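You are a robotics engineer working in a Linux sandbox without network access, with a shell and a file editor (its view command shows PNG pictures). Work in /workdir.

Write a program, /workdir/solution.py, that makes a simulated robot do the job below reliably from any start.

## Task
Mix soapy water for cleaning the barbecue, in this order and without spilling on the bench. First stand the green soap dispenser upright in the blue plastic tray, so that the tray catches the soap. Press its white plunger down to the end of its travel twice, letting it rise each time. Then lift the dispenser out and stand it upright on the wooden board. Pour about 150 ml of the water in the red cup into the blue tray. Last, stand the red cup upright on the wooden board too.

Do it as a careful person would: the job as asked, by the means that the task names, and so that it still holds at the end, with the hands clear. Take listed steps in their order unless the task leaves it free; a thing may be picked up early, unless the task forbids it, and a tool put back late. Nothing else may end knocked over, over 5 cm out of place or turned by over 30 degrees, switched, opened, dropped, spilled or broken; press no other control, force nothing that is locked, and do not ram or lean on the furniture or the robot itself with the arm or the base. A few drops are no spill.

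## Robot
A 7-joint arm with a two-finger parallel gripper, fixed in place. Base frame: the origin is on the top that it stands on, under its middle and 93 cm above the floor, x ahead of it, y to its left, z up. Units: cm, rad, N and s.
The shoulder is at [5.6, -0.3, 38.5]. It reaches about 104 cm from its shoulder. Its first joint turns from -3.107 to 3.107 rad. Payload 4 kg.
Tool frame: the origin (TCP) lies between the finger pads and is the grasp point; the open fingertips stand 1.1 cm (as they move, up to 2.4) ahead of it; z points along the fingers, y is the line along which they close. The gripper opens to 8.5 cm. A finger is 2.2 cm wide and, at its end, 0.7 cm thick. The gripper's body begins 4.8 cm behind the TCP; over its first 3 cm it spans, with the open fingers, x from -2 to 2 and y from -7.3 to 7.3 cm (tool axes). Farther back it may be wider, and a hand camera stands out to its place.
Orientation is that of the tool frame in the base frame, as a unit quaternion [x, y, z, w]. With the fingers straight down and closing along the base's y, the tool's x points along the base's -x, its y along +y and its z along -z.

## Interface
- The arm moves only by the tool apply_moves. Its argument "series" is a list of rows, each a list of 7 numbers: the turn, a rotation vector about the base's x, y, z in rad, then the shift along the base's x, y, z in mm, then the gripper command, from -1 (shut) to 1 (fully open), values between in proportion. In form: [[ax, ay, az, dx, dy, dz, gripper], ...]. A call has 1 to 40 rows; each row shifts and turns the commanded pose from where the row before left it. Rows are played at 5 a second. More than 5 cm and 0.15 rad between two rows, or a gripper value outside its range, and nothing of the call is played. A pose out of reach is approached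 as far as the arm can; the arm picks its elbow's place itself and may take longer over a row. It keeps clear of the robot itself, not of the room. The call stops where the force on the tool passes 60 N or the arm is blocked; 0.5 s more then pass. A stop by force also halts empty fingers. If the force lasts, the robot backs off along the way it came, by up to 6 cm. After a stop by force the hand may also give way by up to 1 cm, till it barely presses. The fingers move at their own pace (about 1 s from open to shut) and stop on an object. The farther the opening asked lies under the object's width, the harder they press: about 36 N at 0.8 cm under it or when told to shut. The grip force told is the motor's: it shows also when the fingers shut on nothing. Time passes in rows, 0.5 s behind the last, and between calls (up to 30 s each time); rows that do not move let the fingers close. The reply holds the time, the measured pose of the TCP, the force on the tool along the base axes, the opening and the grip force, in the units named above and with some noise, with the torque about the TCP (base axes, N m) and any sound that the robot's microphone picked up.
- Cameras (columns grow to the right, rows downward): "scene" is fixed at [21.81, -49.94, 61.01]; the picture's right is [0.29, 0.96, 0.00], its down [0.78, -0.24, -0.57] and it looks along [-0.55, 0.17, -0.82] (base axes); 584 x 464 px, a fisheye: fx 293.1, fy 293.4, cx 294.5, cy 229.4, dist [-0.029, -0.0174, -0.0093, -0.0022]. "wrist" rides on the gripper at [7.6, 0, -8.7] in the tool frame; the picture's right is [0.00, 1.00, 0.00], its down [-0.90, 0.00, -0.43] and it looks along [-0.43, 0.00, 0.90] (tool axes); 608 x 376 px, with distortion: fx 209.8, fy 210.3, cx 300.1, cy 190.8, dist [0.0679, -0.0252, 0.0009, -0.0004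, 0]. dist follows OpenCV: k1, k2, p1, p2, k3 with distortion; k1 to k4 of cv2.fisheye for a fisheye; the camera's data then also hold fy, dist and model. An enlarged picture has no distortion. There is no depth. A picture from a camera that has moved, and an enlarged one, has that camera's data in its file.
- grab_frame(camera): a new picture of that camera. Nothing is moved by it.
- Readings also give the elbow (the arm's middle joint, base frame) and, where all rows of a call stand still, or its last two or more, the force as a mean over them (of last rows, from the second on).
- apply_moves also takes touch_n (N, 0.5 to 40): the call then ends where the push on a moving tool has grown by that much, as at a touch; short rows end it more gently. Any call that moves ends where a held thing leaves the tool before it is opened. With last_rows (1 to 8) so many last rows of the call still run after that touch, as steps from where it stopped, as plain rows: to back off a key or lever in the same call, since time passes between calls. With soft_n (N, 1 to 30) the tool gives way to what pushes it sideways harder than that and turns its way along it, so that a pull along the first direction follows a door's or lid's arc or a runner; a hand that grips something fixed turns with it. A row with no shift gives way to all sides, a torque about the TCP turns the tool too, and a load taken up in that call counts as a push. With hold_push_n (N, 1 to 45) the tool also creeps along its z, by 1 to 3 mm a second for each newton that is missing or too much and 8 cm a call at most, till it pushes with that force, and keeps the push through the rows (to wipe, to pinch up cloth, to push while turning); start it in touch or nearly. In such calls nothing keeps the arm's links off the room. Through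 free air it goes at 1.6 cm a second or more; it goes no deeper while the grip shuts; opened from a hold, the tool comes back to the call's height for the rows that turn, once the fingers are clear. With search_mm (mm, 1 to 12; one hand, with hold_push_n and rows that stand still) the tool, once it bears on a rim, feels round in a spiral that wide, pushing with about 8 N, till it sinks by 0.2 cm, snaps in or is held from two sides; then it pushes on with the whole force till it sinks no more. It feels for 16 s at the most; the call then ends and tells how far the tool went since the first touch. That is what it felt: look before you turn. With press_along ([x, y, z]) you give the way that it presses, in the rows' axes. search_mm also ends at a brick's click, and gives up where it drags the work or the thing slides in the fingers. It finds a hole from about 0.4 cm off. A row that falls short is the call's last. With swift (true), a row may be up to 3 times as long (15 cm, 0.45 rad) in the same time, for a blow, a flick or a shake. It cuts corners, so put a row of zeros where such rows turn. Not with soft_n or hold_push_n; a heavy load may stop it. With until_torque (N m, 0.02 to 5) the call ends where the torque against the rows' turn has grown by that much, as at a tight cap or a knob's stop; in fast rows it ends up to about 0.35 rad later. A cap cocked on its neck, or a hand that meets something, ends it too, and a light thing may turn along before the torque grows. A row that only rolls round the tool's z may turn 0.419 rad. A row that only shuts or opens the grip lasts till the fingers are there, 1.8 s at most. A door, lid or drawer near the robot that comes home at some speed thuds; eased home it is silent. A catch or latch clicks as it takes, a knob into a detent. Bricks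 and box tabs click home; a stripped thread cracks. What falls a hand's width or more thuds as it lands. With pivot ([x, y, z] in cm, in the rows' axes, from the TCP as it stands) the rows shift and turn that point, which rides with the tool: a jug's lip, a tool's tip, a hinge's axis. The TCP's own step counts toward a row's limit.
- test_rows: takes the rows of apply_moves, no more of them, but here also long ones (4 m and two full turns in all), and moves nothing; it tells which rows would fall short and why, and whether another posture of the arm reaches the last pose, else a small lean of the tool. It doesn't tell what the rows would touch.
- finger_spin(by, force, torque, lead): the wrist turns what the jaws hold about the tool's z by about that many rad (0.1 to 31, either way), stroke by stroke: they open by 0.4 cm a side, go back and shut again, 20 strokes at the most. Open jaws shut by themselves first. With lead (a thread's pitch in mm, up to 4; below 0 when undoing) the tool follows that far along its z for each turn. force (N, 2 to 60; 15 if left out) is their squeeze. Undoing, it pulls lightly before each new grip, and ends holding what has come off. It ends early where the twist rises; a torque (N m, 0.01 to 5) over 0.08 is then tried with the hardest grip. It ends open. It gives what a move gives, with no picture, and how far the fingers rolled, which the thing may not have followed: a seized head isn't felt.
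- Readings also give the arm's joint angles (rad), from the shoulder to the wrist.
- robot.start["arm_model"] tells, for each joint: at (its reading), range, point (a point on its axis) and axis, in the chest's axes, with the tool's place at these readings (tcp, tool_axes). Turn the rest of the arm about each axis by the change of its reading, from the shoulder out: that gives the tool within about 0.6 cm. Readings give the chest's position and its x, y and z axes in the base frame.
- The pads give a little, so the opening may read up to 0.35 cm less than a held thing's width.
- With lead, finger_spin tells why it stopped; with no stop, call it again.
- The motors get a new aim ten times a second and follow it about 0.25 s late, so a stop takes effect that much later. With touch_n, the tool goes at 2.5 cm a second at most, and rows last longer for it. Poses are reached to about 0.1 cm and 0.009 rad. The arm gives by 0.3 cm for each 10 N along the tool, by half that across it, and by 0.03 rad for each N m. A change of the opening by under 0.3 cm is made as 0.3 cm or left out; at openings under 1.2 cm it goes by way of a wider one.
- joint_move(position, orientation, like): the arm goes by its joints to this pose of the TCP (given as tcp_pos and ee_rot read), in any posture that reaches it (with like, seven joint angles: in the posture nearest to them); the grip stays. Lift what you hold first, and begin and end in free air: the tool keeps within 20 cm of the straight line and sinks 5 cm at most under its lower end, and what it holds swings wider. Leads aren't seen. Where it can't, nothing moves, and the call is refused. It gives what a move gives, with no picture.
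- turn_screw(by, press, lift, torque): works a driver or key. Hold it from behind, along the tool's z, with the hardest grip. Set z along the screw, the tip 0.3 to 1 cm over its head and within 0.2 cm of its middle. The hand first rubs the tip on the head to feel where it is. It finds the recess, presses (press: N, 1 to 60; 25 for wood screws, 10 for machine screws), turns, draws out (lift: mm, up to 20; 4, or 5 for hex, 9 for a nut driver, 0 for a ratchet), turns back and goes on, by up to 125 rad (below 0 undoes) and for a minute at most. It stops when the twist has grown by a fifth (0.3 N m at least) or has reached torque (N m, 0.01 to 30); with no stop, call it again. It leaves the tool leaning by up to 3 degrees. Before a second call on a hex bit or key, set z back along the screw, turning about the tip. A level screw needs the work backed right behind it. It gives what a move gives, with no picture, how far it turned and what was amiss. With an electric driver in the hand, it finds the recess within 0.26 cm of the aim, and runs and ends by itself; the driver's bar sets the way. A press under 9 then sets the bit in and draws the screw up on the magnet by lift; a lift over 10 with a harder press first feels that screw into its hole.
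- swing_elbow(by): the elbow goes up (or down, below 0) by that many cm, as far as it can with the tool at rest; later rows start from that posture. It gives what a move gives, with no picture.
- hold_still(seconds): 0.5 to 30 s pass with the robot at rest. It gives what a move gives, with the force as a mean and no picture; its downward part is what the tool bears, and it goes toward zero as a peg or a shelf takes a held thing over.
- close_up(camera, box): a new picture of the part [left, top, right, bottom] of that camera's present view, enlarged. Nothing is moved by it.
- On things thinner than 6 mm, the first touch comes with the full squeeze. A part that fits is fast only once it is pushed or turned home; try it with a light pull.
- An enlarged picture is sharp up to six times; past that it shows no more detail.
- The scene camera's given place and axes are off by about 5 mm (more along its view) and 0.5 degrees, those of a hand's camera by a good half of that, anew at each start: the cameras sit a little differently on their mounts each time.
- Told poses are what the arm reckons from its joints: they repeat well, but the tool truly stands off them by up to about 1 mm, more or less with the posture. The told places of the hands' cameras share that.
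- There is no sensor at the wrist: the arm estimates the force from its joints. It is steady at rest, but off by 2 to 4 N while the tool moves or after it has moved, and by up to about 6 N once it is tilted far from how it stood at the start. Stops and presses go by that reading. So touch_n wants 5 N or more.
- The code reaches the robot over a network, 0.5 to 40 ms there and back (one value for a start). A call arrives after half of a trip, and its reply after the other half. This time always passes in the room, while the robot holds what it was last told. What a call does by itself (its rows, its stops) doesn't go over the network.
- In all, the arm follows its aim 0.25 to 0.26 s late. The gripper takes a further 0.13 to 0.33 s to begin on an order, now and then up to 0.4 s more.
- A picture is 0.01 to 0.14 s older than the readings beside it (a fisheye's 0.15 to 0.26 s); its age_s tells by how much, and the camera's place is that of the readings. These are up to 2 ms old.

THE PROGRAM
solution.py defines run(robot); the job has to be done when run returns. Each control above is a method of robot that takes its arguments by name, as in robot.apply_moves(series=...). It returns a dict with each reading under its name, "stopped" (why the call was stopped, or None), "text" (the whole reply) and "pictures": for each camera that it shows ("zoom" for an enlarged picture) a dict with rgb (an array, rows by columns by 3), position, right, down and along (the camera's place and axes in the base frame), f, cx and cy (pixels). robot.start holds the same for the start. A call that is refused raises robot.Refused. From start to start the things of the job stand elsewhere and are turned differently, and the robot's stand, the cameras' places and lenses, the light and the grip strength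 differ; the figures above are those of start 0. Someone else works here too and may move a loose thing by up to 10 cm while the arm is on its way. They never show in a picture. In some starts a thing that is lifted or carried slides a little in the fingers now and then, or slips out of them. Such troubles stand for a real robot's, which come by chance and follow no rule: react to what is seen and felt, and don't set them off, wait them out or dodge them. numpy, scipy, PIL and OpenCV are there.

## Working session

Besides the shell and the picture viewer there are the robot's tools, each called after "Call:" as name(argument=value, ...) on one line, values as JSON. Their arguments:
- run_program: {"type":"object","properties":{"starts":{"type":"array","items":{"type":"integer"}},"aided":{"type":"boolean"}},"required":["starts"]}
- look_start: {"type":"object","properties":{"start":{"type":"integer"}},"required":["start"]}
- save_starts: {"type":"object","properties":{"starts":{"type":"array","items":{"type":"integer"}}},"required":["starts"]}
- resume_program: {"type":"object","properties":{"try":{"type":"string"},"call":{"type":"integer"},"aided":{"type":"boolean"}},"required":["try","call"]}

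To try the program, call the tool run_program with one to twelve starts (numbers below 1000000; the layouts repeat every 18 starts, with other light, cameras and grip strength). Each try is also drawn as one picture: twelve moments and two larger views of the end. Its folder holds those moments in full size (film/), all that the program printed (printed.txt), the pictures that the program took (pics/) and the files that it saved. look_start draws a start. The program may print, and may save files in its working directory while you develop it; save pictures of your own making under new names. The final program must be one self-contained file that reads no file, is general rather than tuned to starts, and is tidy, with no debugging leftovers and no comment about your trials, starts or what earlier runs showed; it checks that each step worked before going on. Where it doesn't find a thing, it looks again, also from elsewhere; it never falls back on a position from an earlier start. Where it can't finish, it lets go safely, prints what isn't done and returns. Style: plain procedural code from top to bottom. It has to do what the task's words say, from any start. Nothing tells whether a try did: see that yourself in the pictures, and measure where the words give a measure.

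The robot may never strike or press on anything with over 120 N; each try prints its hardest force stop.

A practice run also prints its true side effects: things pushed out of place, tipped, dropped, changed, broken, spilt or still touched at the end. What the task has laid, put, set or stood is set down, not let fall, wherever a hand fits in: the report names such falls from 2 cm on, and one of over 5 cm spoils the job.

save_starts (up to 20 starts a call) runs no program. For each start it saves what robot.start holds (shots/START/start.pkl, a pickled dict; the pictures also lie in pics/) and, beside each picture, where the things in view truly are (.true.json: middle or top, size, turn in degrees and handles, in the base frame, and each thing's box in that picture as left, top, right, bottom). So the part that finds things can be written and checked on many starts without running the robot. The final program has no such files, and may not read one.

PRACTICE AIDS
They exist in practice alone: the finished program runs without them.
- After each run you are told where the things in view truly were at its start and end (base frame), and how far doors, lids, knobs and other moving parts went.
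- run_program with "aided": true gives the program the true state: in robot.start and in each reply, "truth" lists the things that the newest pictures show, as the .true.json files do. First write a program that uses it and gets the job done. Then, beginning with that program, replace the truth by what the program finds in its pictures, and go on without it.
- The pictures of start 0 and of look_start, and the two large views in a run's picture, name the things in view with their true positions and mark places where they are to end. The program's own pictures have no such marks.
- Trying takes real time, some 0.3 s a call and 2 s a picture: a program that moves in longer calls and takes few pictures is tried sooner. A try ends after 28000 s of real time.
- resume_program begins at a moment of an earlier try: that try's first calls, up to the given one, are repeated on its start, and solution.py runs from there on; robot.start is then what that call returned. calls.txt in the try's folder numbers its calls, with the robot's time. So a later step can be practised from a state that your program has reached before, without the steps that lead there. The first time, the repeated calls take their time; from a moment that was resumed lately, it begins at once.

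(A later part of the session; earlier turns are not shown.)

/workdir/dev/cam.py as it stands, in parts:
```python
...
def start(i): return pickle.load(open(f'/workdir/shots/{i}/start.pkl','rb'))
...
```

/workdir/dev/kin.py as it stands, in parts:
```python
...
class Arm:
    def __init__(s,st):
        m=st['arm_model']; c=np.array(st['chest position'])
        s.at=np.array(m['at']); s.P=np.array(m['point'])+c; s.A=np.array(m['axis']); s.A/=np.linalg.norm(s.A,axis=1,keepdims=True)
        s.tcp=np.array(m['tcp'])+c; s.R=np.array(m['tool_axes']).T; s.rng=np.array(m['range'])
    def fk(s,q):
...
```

View /tmp/m.png

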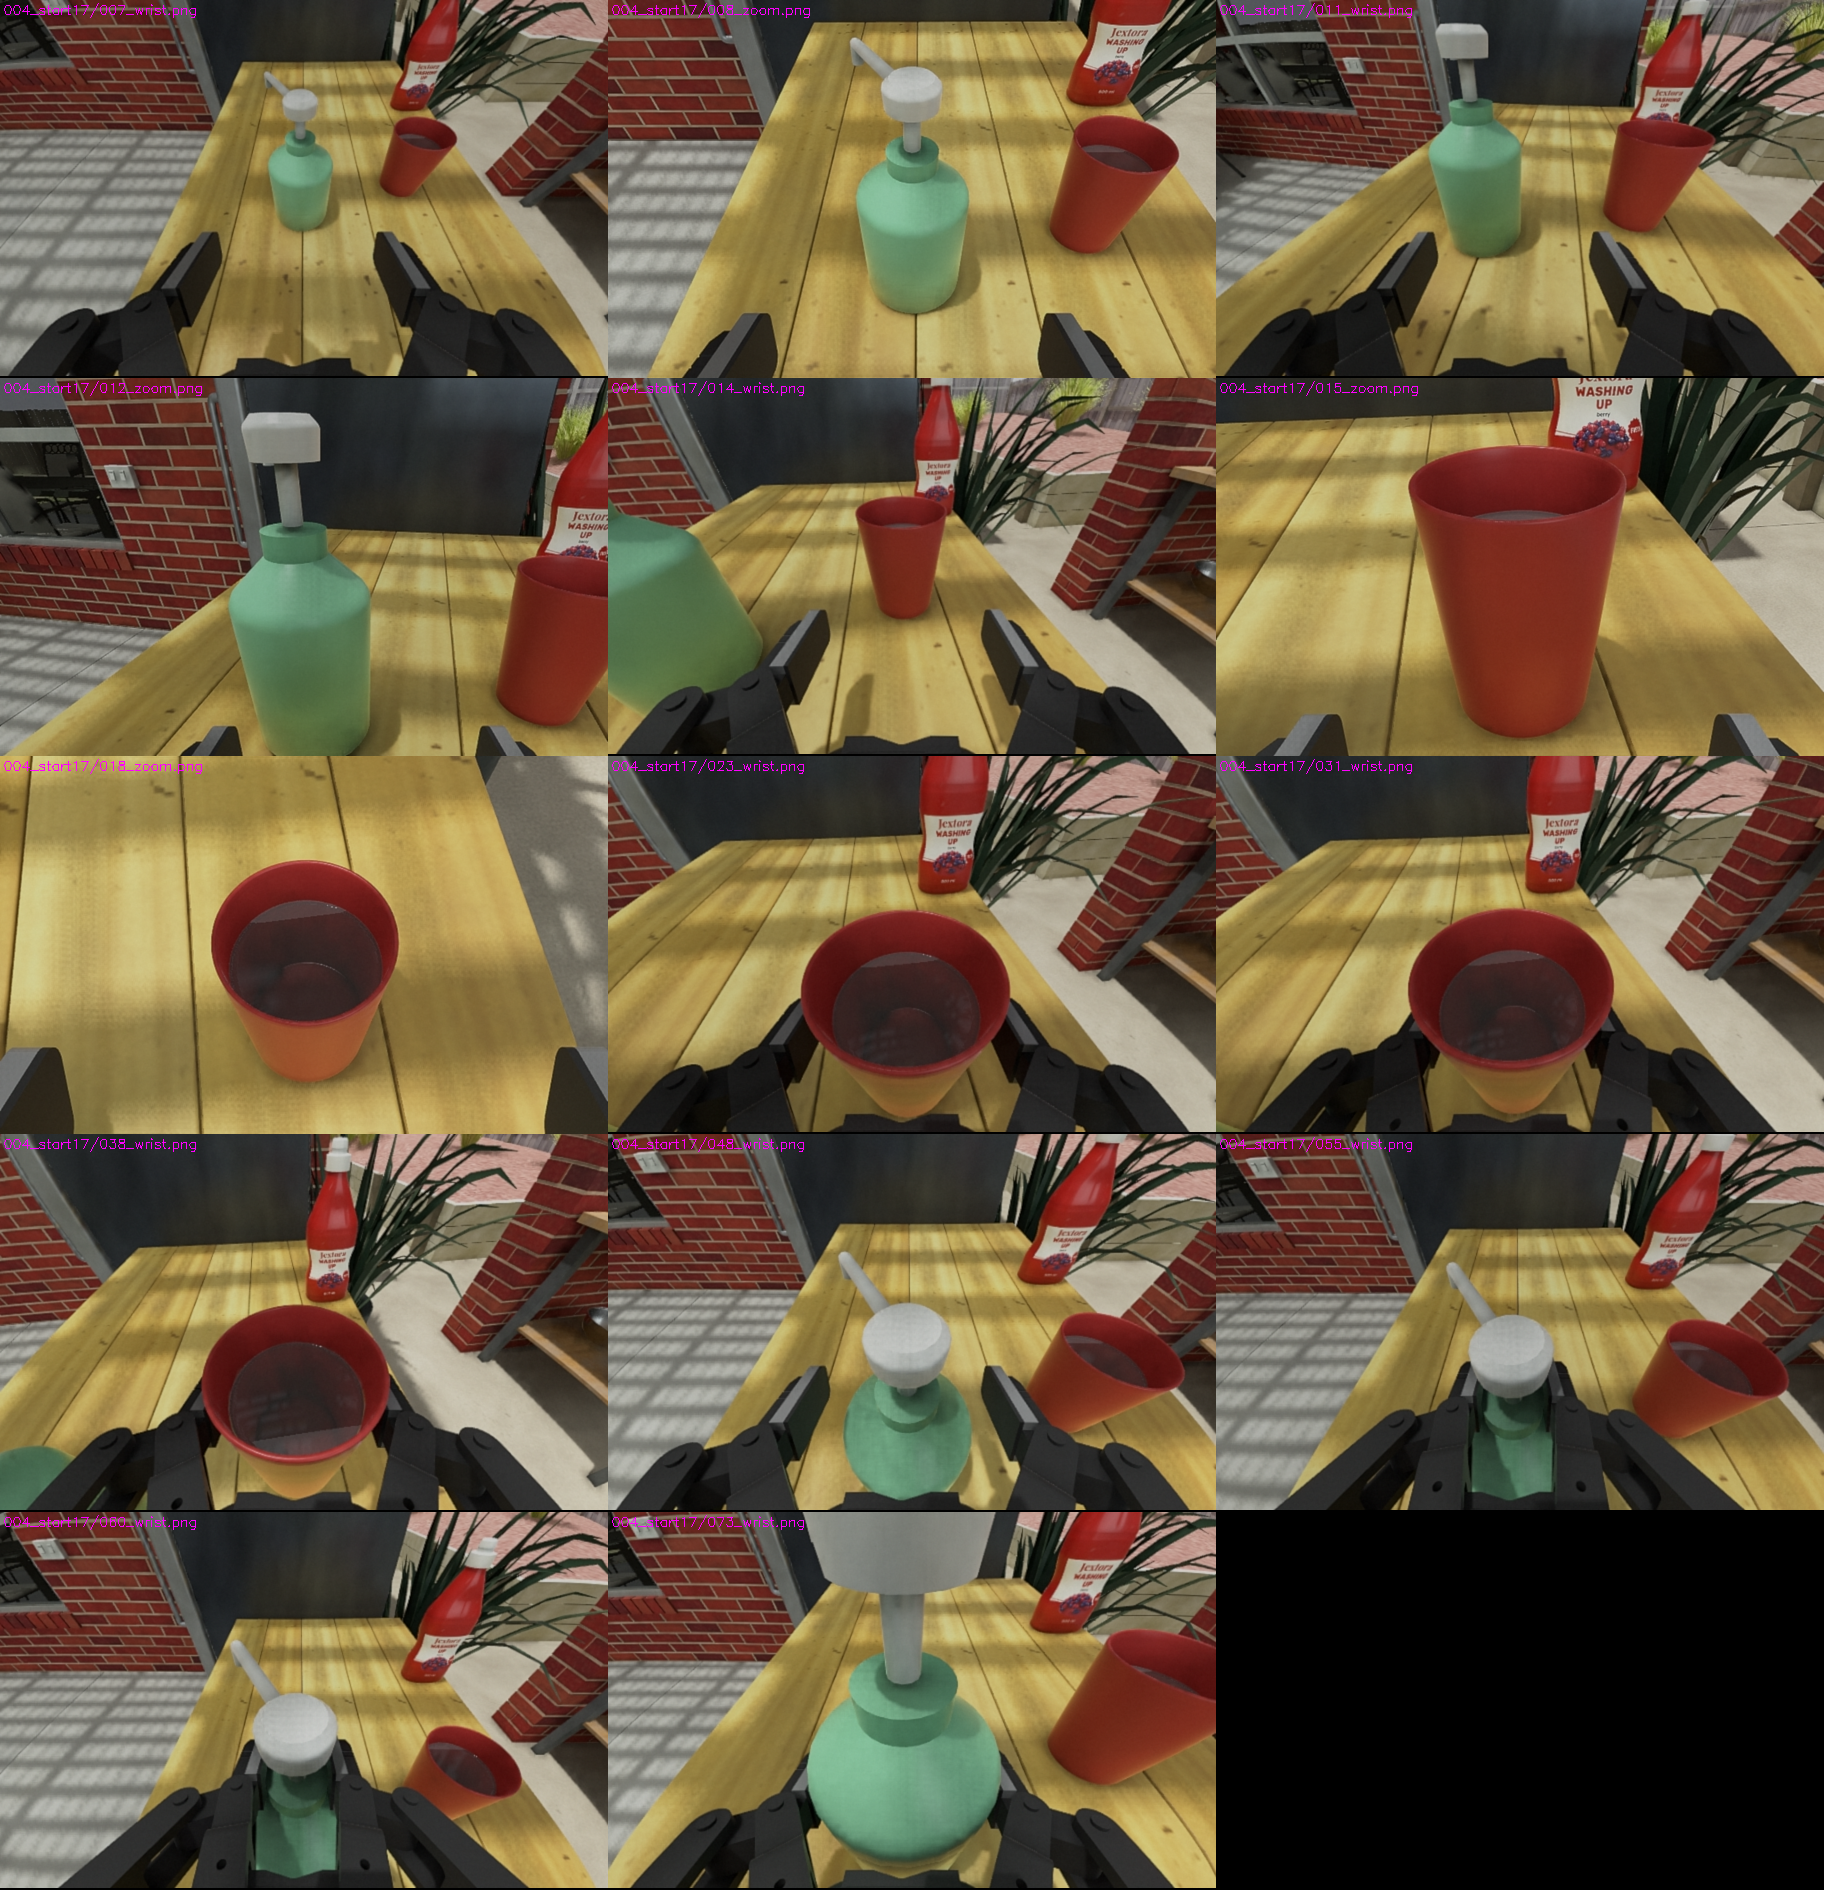

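```bash
mkdir -p /workdir/parts; cd /workdir/parts; cat > 10_head.py <<'E'
"""Mix soapy water: dispenser into the tray, two pumps, dispenser onto the board,
150 ml from the cup into the tray, cup onto the board.  Units: cm, rad, N, ml.

The state of the work is kept in one dict, `job`.  The place of a thing is
[x, y, z of its foot, turn]; the dispenser's turn is the direction of its spout.
"""
import cv2
import numpy as np
from scipy.spatial.transform import Rotation

UP = np.array([0.0, 0.0, 1.0])
POUR_ML = 150.0

# Shapes, as slices: height, half length, half width, radius of the corners.
SHAPES = {
    "bench": [(0.0, 82.5, 25.0, 0.5)],
    "board": [(0.0, 18.0, 12.5, 1.0), (2.2, 18.0, 12.5, 1.0)],
    "tray": [(0.0, 9.0, 6.0, 1.5), (5.5, 10.5, 7.5, 2.2)],
    "dispenser": [(0.0, 3.6, 3.6, 3.6), (0.6, 3.8, 3.8, 3.8), (9.4, 3.8, 3.8, 3.8), (11.8, 1.6, 1.6, 1.6)],
    "cup": [(0.0, 2.8, 2.8, 2.8), (10.0, 3.7, 3.7, 3.7)],
    "bottle": [(0.0, 3.2, 3.2, 3.2), (12.0, 3.2, 3.2, 3.2), (19.0, 1.3, 1.3, 1.3)],
}
TRAY_FLOOR, BOARD_TOP = 0.4, 2.2
PLUNGER_TOP, PLUNGER_TRAVEL = 17.6, 1.3
SPOUT_LENGTH, SPOUT_HEIGHT = 8.3, 16.8

# What the arm keeps clear of, as upright blocks: offset along the turn, half length, half width, radius, height.
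BLOCKS = {
    "bench": [(0.0, 82.5, 25.0, 0.5, 0.3)],
    "board": [(0.0, 18.0, 12.5, 1.0, 2.5)],
    "tray": [(0.0, 10.8, 7.8, 2.2, 5.8)],
    "dispenser": [(0.0, 4.4, 4.4, 4.4, 12.0), (3.5, 5.8, 2.2, 2.2, 18.2)],
    "cup": [(0.0, 4.3, 4.3, 4.3, 10.5)],
    "bottle": [(0.0, 5.0, 5.0, 5.0, 23.5)],
}
# The robot's own plate, column and mast: x, y, turn, half length, half width, radius, height.
STAND = [(0.0, 4.5, 0.0, 11.5, 17.5, 1.0, 10.5), (6.0, 0.0, 0.0, 7.0, 7.0, 7.0, 45.0),
         (-6.5, 17.0, 0.0, 4.0, 4.0, 4.0, 95.0)]
# The hand as balls in the tool frame: x, y, z, radius.
HAND = np.array([(0, 4.6, 0, 1.2), (0, -4.6, 0, 1.2), (0, 5.2, -3, 1.7), (0, -5.2, -3, 1.7),
                 (0, 5.2, -6.3, 2.2), (0, -5.2, -6.3, 2.2), (0, 0, -10.5, 4.1), (0, 0, -15, 4.2),
                 (0, 0, -20, 4.4), (0, 0, -25.5, 4.6), (8, 0, -9.8, 3.2), (5.5, 2.5, -16, 2.5), (5.5, -2.5, -16, 2.5)])
# Joint angles between which straight moves keep the arm's posture.
EASY_LOW = np.array([-2.85, -2.0, -2.7, 0.17, -2.7, -1.85, -2.7])
EASY_HIGH = np.array([2.85, 2.0, 2.7, 2.35, 2.7, 1.85, 2.7])
BLOCKED = 50.0  # the cost from which a posture or a path is not used
E
cat > 20_kin.py <<'E'


# ---------------------------------------------------------------- geometry

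def spin(axis, angle):
    """Rotation matrices about one unit axis."""
    cross = np.cross(np.eye(3), axis)
    angle = np.asarray(angle, float)[..., None, None]
    return np.eye(3) + np.sin(angle) * cross + (1 - np.cos(angle)) * (cross @ cross)


def level(heading):
    """Level unit vectors."""
    return np.stack([np.cos(heading), np.sin(heading), np.zeros_like(heading)], -1)


def facing(heading, dip):
    """Tool axes: the fingers point along the heading and dip below level, the camera is on top."""
    return spin(UP, heading) @ spin([0, 1, 0], dip) @ np.array([[0.0, 0, 1], [0, -1, 0], [1, 0, 0]])


def wrapped(angle):
    return (angle + np.pi) % (2 * np.pi) - np.pi


def ramp(x, low, high):
    return np.clip((x - low) / (high - low), 0, 1)


def combinations(*values):
    """Every combination of the given values, as one flat array for each."""
    return [grid.ravel() for grid in np.meshgrid(*values, indexing="ij")]


def local(place, points):
    """Points in the frame of a thing."""
    return (points - place[:3]) @ spin(UP, place[3])


def outside(x, y, length, width, radius):
    """Signed distance from a rounded rectangle with the given half sides."""
    x, y = np.abs(x) - length + radius, np.abs(y) - width + radius
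    return np.hypot(np.maximum(x, 0), np.maximum(y, 0)) + np.minimum(np.maximum(x, y), 0) - radius


# ---------------------------------------------------------------- the arm's joints

def arm_model(start):
    model, chest = start["arm_model"], np.array(start["chest position"])
    axis = np.array(model["axis"], float)
    tool = Rotation.from_matrix(np.array(model["tool_axes"]).T).as_matrix()
    return {"at": np.array(model["at"]), "range": np.array(model["range"]), "point": model["point"] + chest,
            "axis": axis / np.linalg.norm(axis, axis=1, keepdims=True), "tcp": model["tcp"] + chest, "tool": tool}


def chain(arm, q):
    """The joints' points and axes, the TCP and the tool axes for arrays of joint angles."""
    turn, shift = np.tile(np.eye(3), q.shape[:-1] + (1, 1)), np.zeros(q.shape[:-1] + (3,))
    points, axes = [], []
    for i in range(7):
        points.append(turn @ arm["point"][i] + shift)
        axes.append(turn @ arm["axis"][i])
        turn = turn @ spin(arm["axis"][i], q[..., i] - arm["at"][i])
        shift = points[i] - turn @ arm["point"][i]
    return np.stack(points, -2), np.stack(axes, -2), turn @ arm["tcp"] + shift, turn @ arm["tool"]


def least_motion(effects, miss):
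    """The smallest joint motion that makes up a miss, from each joint's effect on it."""
    square = effects.swapaxes(-1, -2) @ effects + 1e-5 * np.eye(miss.shape[-1])
    return (effects @ np.linalg.solve(square, miss[..., None]))[..., 0]


def follow(arm, q, tcp, tool, rounds):
    """Joint angles after a short straight move to a pose, and whether the pose is reached."""
    for _ in range(rounds):
        points, axes, at, held = chain(arm, q)
        miss = np.concatenate([(tcp - at) / 100, np.cross(held, tool, axis=-2).sum(-1) / 2], -1)
        effects = np.concatenate([np.cross(axes, at[..., None, :] - points) / 100, axes], -1)
        q = q + np.clip(least_motion(effects, miss), -0.4, 0.4)
    return q, np.abs(miss).max(-1) < 0.003


def postures(arm, tcp, tool):
    """Rough joint angles for each pose, with the elbow swung to either side and the wrist bent either way."""
    shoulder, elbow, wrist = arm["point"][1::2]
    upper, fore, hand = (np.linalg.norm(v) for v in (elbow - shoulder, wrist - elbow, arm["tcp"] - wrist))
    q3, side = combinations([-1.3, -0.9, -0.45, 0, 0.45, 0.9, 1.3], [-1, 1])
    x, y, z = (tcp - hand * tool[:, :, 2] - (arm["point"][0] * [1, 1, 0] + shoulder * UP)).T[:, :, None]
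    q4 = np.arccos(np.clip((x * x + y * y + z * z - upper ** 2 - fore ** 2) / (2 * upper * fore), -1, 0.995))
    a, b, c = fore * np.sin(q4) * np.cos(q3), -fore * np.sin(q4) * np.sin(q3), upper + fore * np.cos(q4)
    q2 = np.arccos(np.clip(z / np.hypot(a, c), -1, 1)) - np.arctan2(a, c)
    q1 = wrapped(np.arctan2(y, x) - np.arctan2(b, a * np.cos(q2) + c * np.sin(q2)))
    forearm = spin(UP, q1) @ spin([0, 1, 0], q2) @ spin(UP, -q3) @ spin([0, 1, 0], q4)
    rest = forearm.swapaxes(-1, -2) @ tool[:, None] * [-1, -1, 1]
    q5 = -np.arctan2(side * rest[..., 1, 2], side * rest[..., 0, 2])
    q6 = side * np.arccos(np.clip(rest[..., 2, 2], -1, 1))
    q7 = -np.arctan2(side * rest[..., 2, 1], -side * rest[..., 2, 0])
    return np.stack(np.broadcast_arrays(q1, q2, q3, q4, q5, q6, q7), -1)


def kept_upright(arm, q, up):
    """The nearest joint angles at which the tool-frame vector `up` points up."""
    for _ in range(4):
        _, axes, _, tool = chain(arm, q)
        q = q + least_motion(axes[..., :2], np.cross(tool @ up, UP)[..., :2])
    return q


# ---------------------------------------------------------------- keeping clear

def arm_balls(arm, q, load=()):
    """Centres and radii of balls round the upper arm (the first five), forearm, hand and load."""
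    points, axes, tcp, tool = chain(arm, q)
    shoulder, elbow, wrist = points[..., 1, :], points[..., 3, :], points[..., 5, :]
    links = [shoulder + s * (elbow - shoulder) for s in (0.35, 0.55, 0.75)]
    links += [elbow + s * axes[..., 3, :] for s in (-3.2, 3.2)]
    links += [elbow + s * (wrist - elbow) for s in (0.25, 0.5, 0.75)]
    links += [wrist + s * axes[..., 5, :] for s in (-2.6, 2.6)]
    hand = np.vstack([HAND, *load])
    centres = np.concatenate([np.stack(links, -2), tcp[..., None, :] + hand[:, :3] @ tool.swapaxes(-1, -2)], -2)
    return centres, np.concatenate([[5.0] * 5, [4.6] * 3, [4.4] * 2, hand[:, 3]])


def crowding(job, q, skip=(), load=()):
    """Cost of how near the arm comes to the things, to its own stand and to the room."""
    centres, radii = arm_balls(job["arm"], q, load)
    x, y, z = np.moveaxis(centres.astype(np.float32), -1, 0)
    radii = radii.astype(np.float32)
    blocks = [(*(place[:2] + offset * level(place[3])[:2]), place[3], length, width, radius, place[2] + height)
              for name, place in job["things"].items() if name not in skip
              for offset, length, width, radius, height in BLOCKS[name]]
    gaps = []
    for number, block in enumerate(STAND + blocks):
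        bx, by, turn, length, width, radius, top = map(float, block)
        cos, sin = float(np.cos(turn)), float(np.sin(turn))
        side = outside((x - bx) * cos + (y - by) * sin, (y - by) * cos - (x - bx) * sin, length, width, radius)
        gap = outside(np.maximum(side, -20) + 20, np.maximum(z - top, -20) + 20, 20, 20, 0) - radii
        gaps.append(gap[..., 5 if number < 2 else 0:].min(-1))
    apart = np.linalg.norm(centres[..., :3, None, :] - centres[..., None, 10:, :], axis=-1)
    gaps.append((apart - radii[10:]).min((-1, -2)) - 5.5)
    # Furniture stands at the bench's ends and corners, and things hang above its long edges.
    along, across, _ = np.abs(np.moveaxis(local(job["things"]["bench"], centres), -1, 0))
    edge = max(26.0, abs(local(job["things"]["bench"], job["arm"]["point"][0])[1]) + 20)
    gaps.append((82.0 - along - radii).min(-1))
    gaps.append((outside(np.maximum(edge - across + 40, 0), np.maximum(105 - z, 0), 40, 40, 0) - radii).min(-1))
    gaps.append((outside(np.hypot(along - 85, across - 52), np.maximum(z, 0), 24, 30, 10) - radii).min(-1))
    gaps = np.stack(gaps, -1)
    overhang = ramp((across + radii).max(-1), 28, 60)
    return (ramp(gaps, 5, 0) ** 2 + BLOCKED * (gaps < 0) - 10 * np.minimum(gaps, 0)).sum(-1) + overhang


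def awkwardness(q):
    """Cost of joints near their ends and of a swung elbow."""
    room = np.minimum(q - EASY_LOW, EASY_HIGH - q)
    return (ramp(room, 0.35, 0) ** 2 + BLOCKED * (room < 0)).sum(-1) + 0.3 * np.abs(q[..., 2])


def stances(job, tcp, tool, skip=(), extra=0.0):
    """Ways to run tracks of poses (track, step, ...) by straight moves, the cheapest first.

    Gives the cost, the track's number and the joint angles at its first pose for each way.
    """
    tool = np.broadcast_to(tool, tcp.shape[:2] + (3, 3))
    rough = postures(job["arm"], tcp[:, 0], tool[:, 0])
    track, kind = np.nonzero(((rough > EASY_LOW - 0.15) & (rough < EASY_HIGH + 0.15)).all(-1))
    first = q = rough[track, kind]
    cost = np.zeros(len(q))
    for step in range(tcp.shape[1]):
        before = q
        q, reached = follow(job["arm"], q, tcp[track, step], tool[track, step], 4 if step == 0 else 3)
        first, jump = (q, 0.0) if step == 0 else (first, np.abs(q - before).max(-1))
        cost = np.maximum(cost, awkwardness(q) + crowding(job, q, skip) + 2 * ramp(jump, 0.3, 0.6))
        keep = reached & (cost < BLOCKED) & (jump < 0.6)
        track, first, q, cost = track[keep], first[keep], q[keep], cost[keep]
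    cost = cost + np.broadcast_to(extra, len(tcp))[track]
    order = np.argsort(cost)[:np.sum(cost < BLOCKED)]
    return cost[order], track[order], first[order]


def route(job, goal):
    """A path in joint space from the present posture to the goal, and its cost.  A load stays upright."""
    arm, held, steps = job["arm"], job["held"], np.linspace(0, 1, 33)[:, None]
    straight = job["q"] + steps * (goal - job["q"])
    waves = np.sin(np.pi * steps * [1, 2, 3])
    mean, spread = np.zeros((3, 7)), np.outer([0.45, 0.2, 0.1], np.ones(7))
    best, best_cost = None, np.inf
    for attempt in range(14):
        bends = mean + spread * job["dice"].standard_normal((110 if attempt else 1, 3, 7)) * (attempt > 0)
        paths = straight + waves @ bends
        if held:
            paths = kept_upright(arm, paths, held["up"])
        paths[:, 0], paths[:, -1] = job["q"], goal
        near = crowding(job, paths, load=held["balls"] if held else ())
        # Nearness that the path begins or ends with is no fault of the path, as long as it fades.
        near = np.maximum(near - near[:, :1] * ramp(steps.T, 0.5, 0.1) - near[:, -1:] * ramp(steps.T, 0.5, 0.9), 0)
        beyond = np.maximum(arm["range"][:, 0] + 0.04 - paths, paths - arm["range"][:, 1] + 0.04)[:, 2:]
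        hops = np.linalg.norm(np.diff(paths, axis=1), axis=-1)
        faults = near.max(1) + 4 * near.mean(1) + (BLOCKED * (beyond > 0) + 50 * np.maximum(beyond, 0)).max((1, 2))
        cost = faults + 0.3 * hops.sum(1) + BLOCKED * ramp(hops.max(1), 0.4, 0.6)
        order = np.argsort(cost)
        if cost[order[0]] < best_cost:
            best, best_cost, best_faults = paths[order[0]], cost[order[0]], faults[order[0]]
        if best_faults < 0.3 and best_cost < BLOCKED and attempt not in (1, 2, 3):
            break
        if attempt:
            mean, spread = bends[order[:12]].mean(0), 0.5 * spread + 0.6 * bends[order[:12]].std(0)
    return best, best_cost
E
cd ../dev; cat > pl1.py <<'E'
import sys,time,pickle,numpy as np
import cam
src=''.join(open('../parts/'+f).read() for f in ['10_head.py','20_kin.py']); exec(src)
np.set_printoptions(linewidth=200,suppress=True,precision=2)
TH=pickle.load(open('TH.pkl','rb')); B=pickle.load(open('BENCH.pkl','rb'))
rad=np.radians
def mkjob(i):
    s=cam.start(i); t=TH[i%18]; b=B[i%18]
    P=lambda n,d=0: np.array([*t[n]['centre'][:2],0,rad(t[n]['yaw']+d)])
    th={'bench':np.array([b[0],b[1],0,b[2]]),'board':P('wooden board'),'tray':P('blue plastic tray'),'dispenser':P('dish soap dispenser',-90),'cup':P('plastic cup')}
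    if 'washing-up liquid' in t: th['bottle']=P('washing-up liquid')
    return {'arm':arm_model(s),'q':np.array(s['joint angles']),'things':th,'held':None,'dice':np.random.default_rng(0)},s
def pick_track(foot,heading,dip,height):
    tool=facing(heading,dip); grip=foot+height*UP-0.3*level(heading)
    back=np.array([12,8,4,0,0,0,0.]); up=np.array([0,0,0,0,3,6,9.])
    return grip[:,None]-back[:,None]*tool[:,None,:,2]+up[:,None]*UP, tool[:,None]
if __name__=='__main__':
  for L in range(18):
    job,s=mkjob(L); th=job['things']
    q=job['q']; _,_,p,R=chain(job['arm'],q); 
    out='%2d '%L
    for name,h in (('dispenser',7.6),('cup',7.2)):
        t0=time.time()
        hd,dip=combinations(rad(np.arange(0,360,10)),rad([15,22,30]))
        tcp,tool=pick_track(th[name][:3],hd,dip,h)
        rel=np.abs(wrapped(th[name][3]-hd))
        extra=BLOCKED*(rel>rad(125)) if name=='dispenser' else 0
        c,tr,qq=stances(job,tcp,tool,skip=(name,) if name=='dispenser' else ('cup','dispenser'),extra=extra)
        out+='%s n=%3d '%(name[:4],len(set(tr)))
        if len(c): out+='c=%.2f hd=%4.0f dip=%2.0f %s t=%.1f | '%(c[0],np.degrees(hd[tr[0]]),np.degrees(dip[tr[0]]),qq[0],time.time()-t0)
    print(out)
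E
python pl1.py
```

```text
 0 disp n=  7 c=2.02 hd= 350 dip=30 [ 2.82  1.34  0.91  1.49 -0.15  1.37 -2.17] t=0.0 | cup n= 30 c=0.64 hd= 140 dip=15 [ 0.02  1.3   0.    1.77  2.43 -1.36 -0.05] t=0.0 | 
 1 disp n= 19 c=0.75 hd= 140 dip=15 [ 0.1   1.31  0.    1.62  2.37 -1.46 -0.15] t=0.0 | cup n= 28 c=0.04 hd= 170 dip=30 [ 0.7   1.08  0.    1.74  2.37 -1.27 -0.26] t=0.0 | 
 2 disp n= 31 c=0.03 hd= 220 dip=30 [-0.2   1.12  0.    1.54 -2.38 -1.38  0.38] t=0.0 | cup n= 43 c=0.55 hd= 230 dip=30 [ 0.05  1.15 -0.45  1.7  -2.41 -1.55 -0.11] t=0.0 | 
 3 disp n= 33 c=0.52 hd= 300 dip=30 [ 1.39  1.05  0.    1.81 -2.52 -1.27  0.19] t=0.0 | cup n= 21 c=0.14 hd= 160 dip=22 [ 0.37  1.22  0.    1.58  2.48 -1.45 -0.22] t=0.0 | 
 4 disp n= 36 c=0.43 hd= 300 dip=30 [ 1.31  1.17 -0.45  1.57 -2.44 -1.63 -0.06] t=0.0 | cup n= 26 c=0.38 hd= 130 dip=30 [ 0.61  1.09  0.45  2.    1.85 -1.46  0.03] t=0.0 | 
 5 disp n= 29 c=0.08 hd= 350 dip=22 [ 1.55  1.17  0.    2.02 -1.7  -1.18 -0.04] t=0.0 | cup n= 23 c=0.22 hd= 170 dip=30 [ 0.83  1.14  0.    1.5   2.29 -1.35 -0.43] t=0.0 | 
 6 disp n= 23 c=0.36 hd= 180 dip=30 [-0.88  1.12 -0.45  1.83 -2.37 -1.48 -0.15] t=0.0 | cup n= 45 c=0.17 hd= 290 dip=15 [ 1.25  1.3   0.    1.78 -2.48 -1.36  0.04] t=0.0 | 
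 7 disp n= 13 c=0.50 hd= 150 dip=30 [ 0.82  1.03  0.    1.93  1.89 -1.1  -0.19] t=0.0 | cup n= 26 c=0.45 hd= 130 dip=15 [ 0.28  1.3   0.    1.74  2.01 -1.35 -0.09] t=0.0 | 
 8 disp n=  7 c=0.26 hd= 120 dip=22 [-0.32  1.17  0.    1.83  2.45 -1.29 -0.1 ] t=0.0 | cup n= 31 c=0.12 hd= 130 dip=30 [ 0.08  1.05  0.    1.91  2.26 -1.16 -0.16] t=0.0 | 
 9 disp n= 12 c=0.52 hd= 210 dip=30 [ 0.69  1.41 -0.89  1.25  0.19  1.54  2.22] t=0.0 | cup n= 23 c=0.28 hd= 130 dip=30 [ 0.89  1.09  0.45  2.03  1.61 -1.45 -0.06] t=0.0 | 
10 disp n= 21 c=0.82 hd=  60 dip=15 [-1.05  1.29  0.    1.81  2.1  -1.33 -0.04] t=0.0 | cup n= 41 c=0.29 hd= 140 dip=30 [ 0.1   1.17  0.    1.4   2.47 -1.48 -0.4 ] t=0.0 | 
11 disp n= 29 c=0.37 hd= 230 dip=30 [-0.09  1.11 -0.45  1.9  -2.3  -1.45 -0.16] t=0.0 | cup n= 34 c=0.07 hd=  90 dip=22 [-0.83  1.19  0.    1.73  2.44 -1.35 -0.15] t=0.0 | 
12 disp n= 19 c=0.00 hd=  10 dip=22 [ 0.14  1.25 -0.    1.44  0.05 -0.73 -0.02] t=0.0 | cup n=  3 c=1.24 hd= 350 dip=15 [-0.27  1.47 -0.45  1.21 -0.1  -0.84  0.51] t=0.0 | 
13 disp n= 21 c=0.00 hd=  10 dip=30 [ 0.16  1.13 -0.    1.49  0.02 -0.53 -0.01] t=0.0 | cup n= 18 c=0.05 hd=   0 dip=30 [-0.13  1.17 -0.    1.38  0.25 -0.46 -0.16] t=0.0 | 
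14 disp n= 23 c=0.65 hd= 140 dip=30 [-0.33  1.33 -0.89  1.83  0.04  0.87  2.09] t=0.0 | cup n= 23 c=0.34 hd= 130 dip=15 [ 0.33  1.3   0.    1.81  1.94 -1.32 -0.03] t=0.0 | 
15 disp n= 22 c=0.12 hd=  20 dip=30 [ 1.07  1.02  0.    2.12 -0.72 -1.05 -0.  ] t=0.0 | cup n= 36 c=0.00 hd=  80 dip=30 [ 0.35  1.15  0.    1.46  1.41 -0.86 -0.62] t=0.1 | 
16 disp n= 20 c=0.30 hd= 280 dip=15 [ 0.61  1.29  0.    1.86 -2.01 -1.31 -0.01] t=0.0 | cup n= 45 c=0.27 hd= 230 dip=30 [-0.13  1.13 -0.45  1.82 -2.26 -1.5  -0.1 ] t=0.0 | 
17 disp n= 33 c=0.00 hd=   0 dip=22 [ 0.05  1.18  0.    1.8  -0.05 -1.02  0.01] t=0.1 | cup n= 23 c=0.00 hd= 350 dip=15 [-0.13  1.32  0.    1.56 -0.04 -1.05  0.01] t=0.0 | 
```

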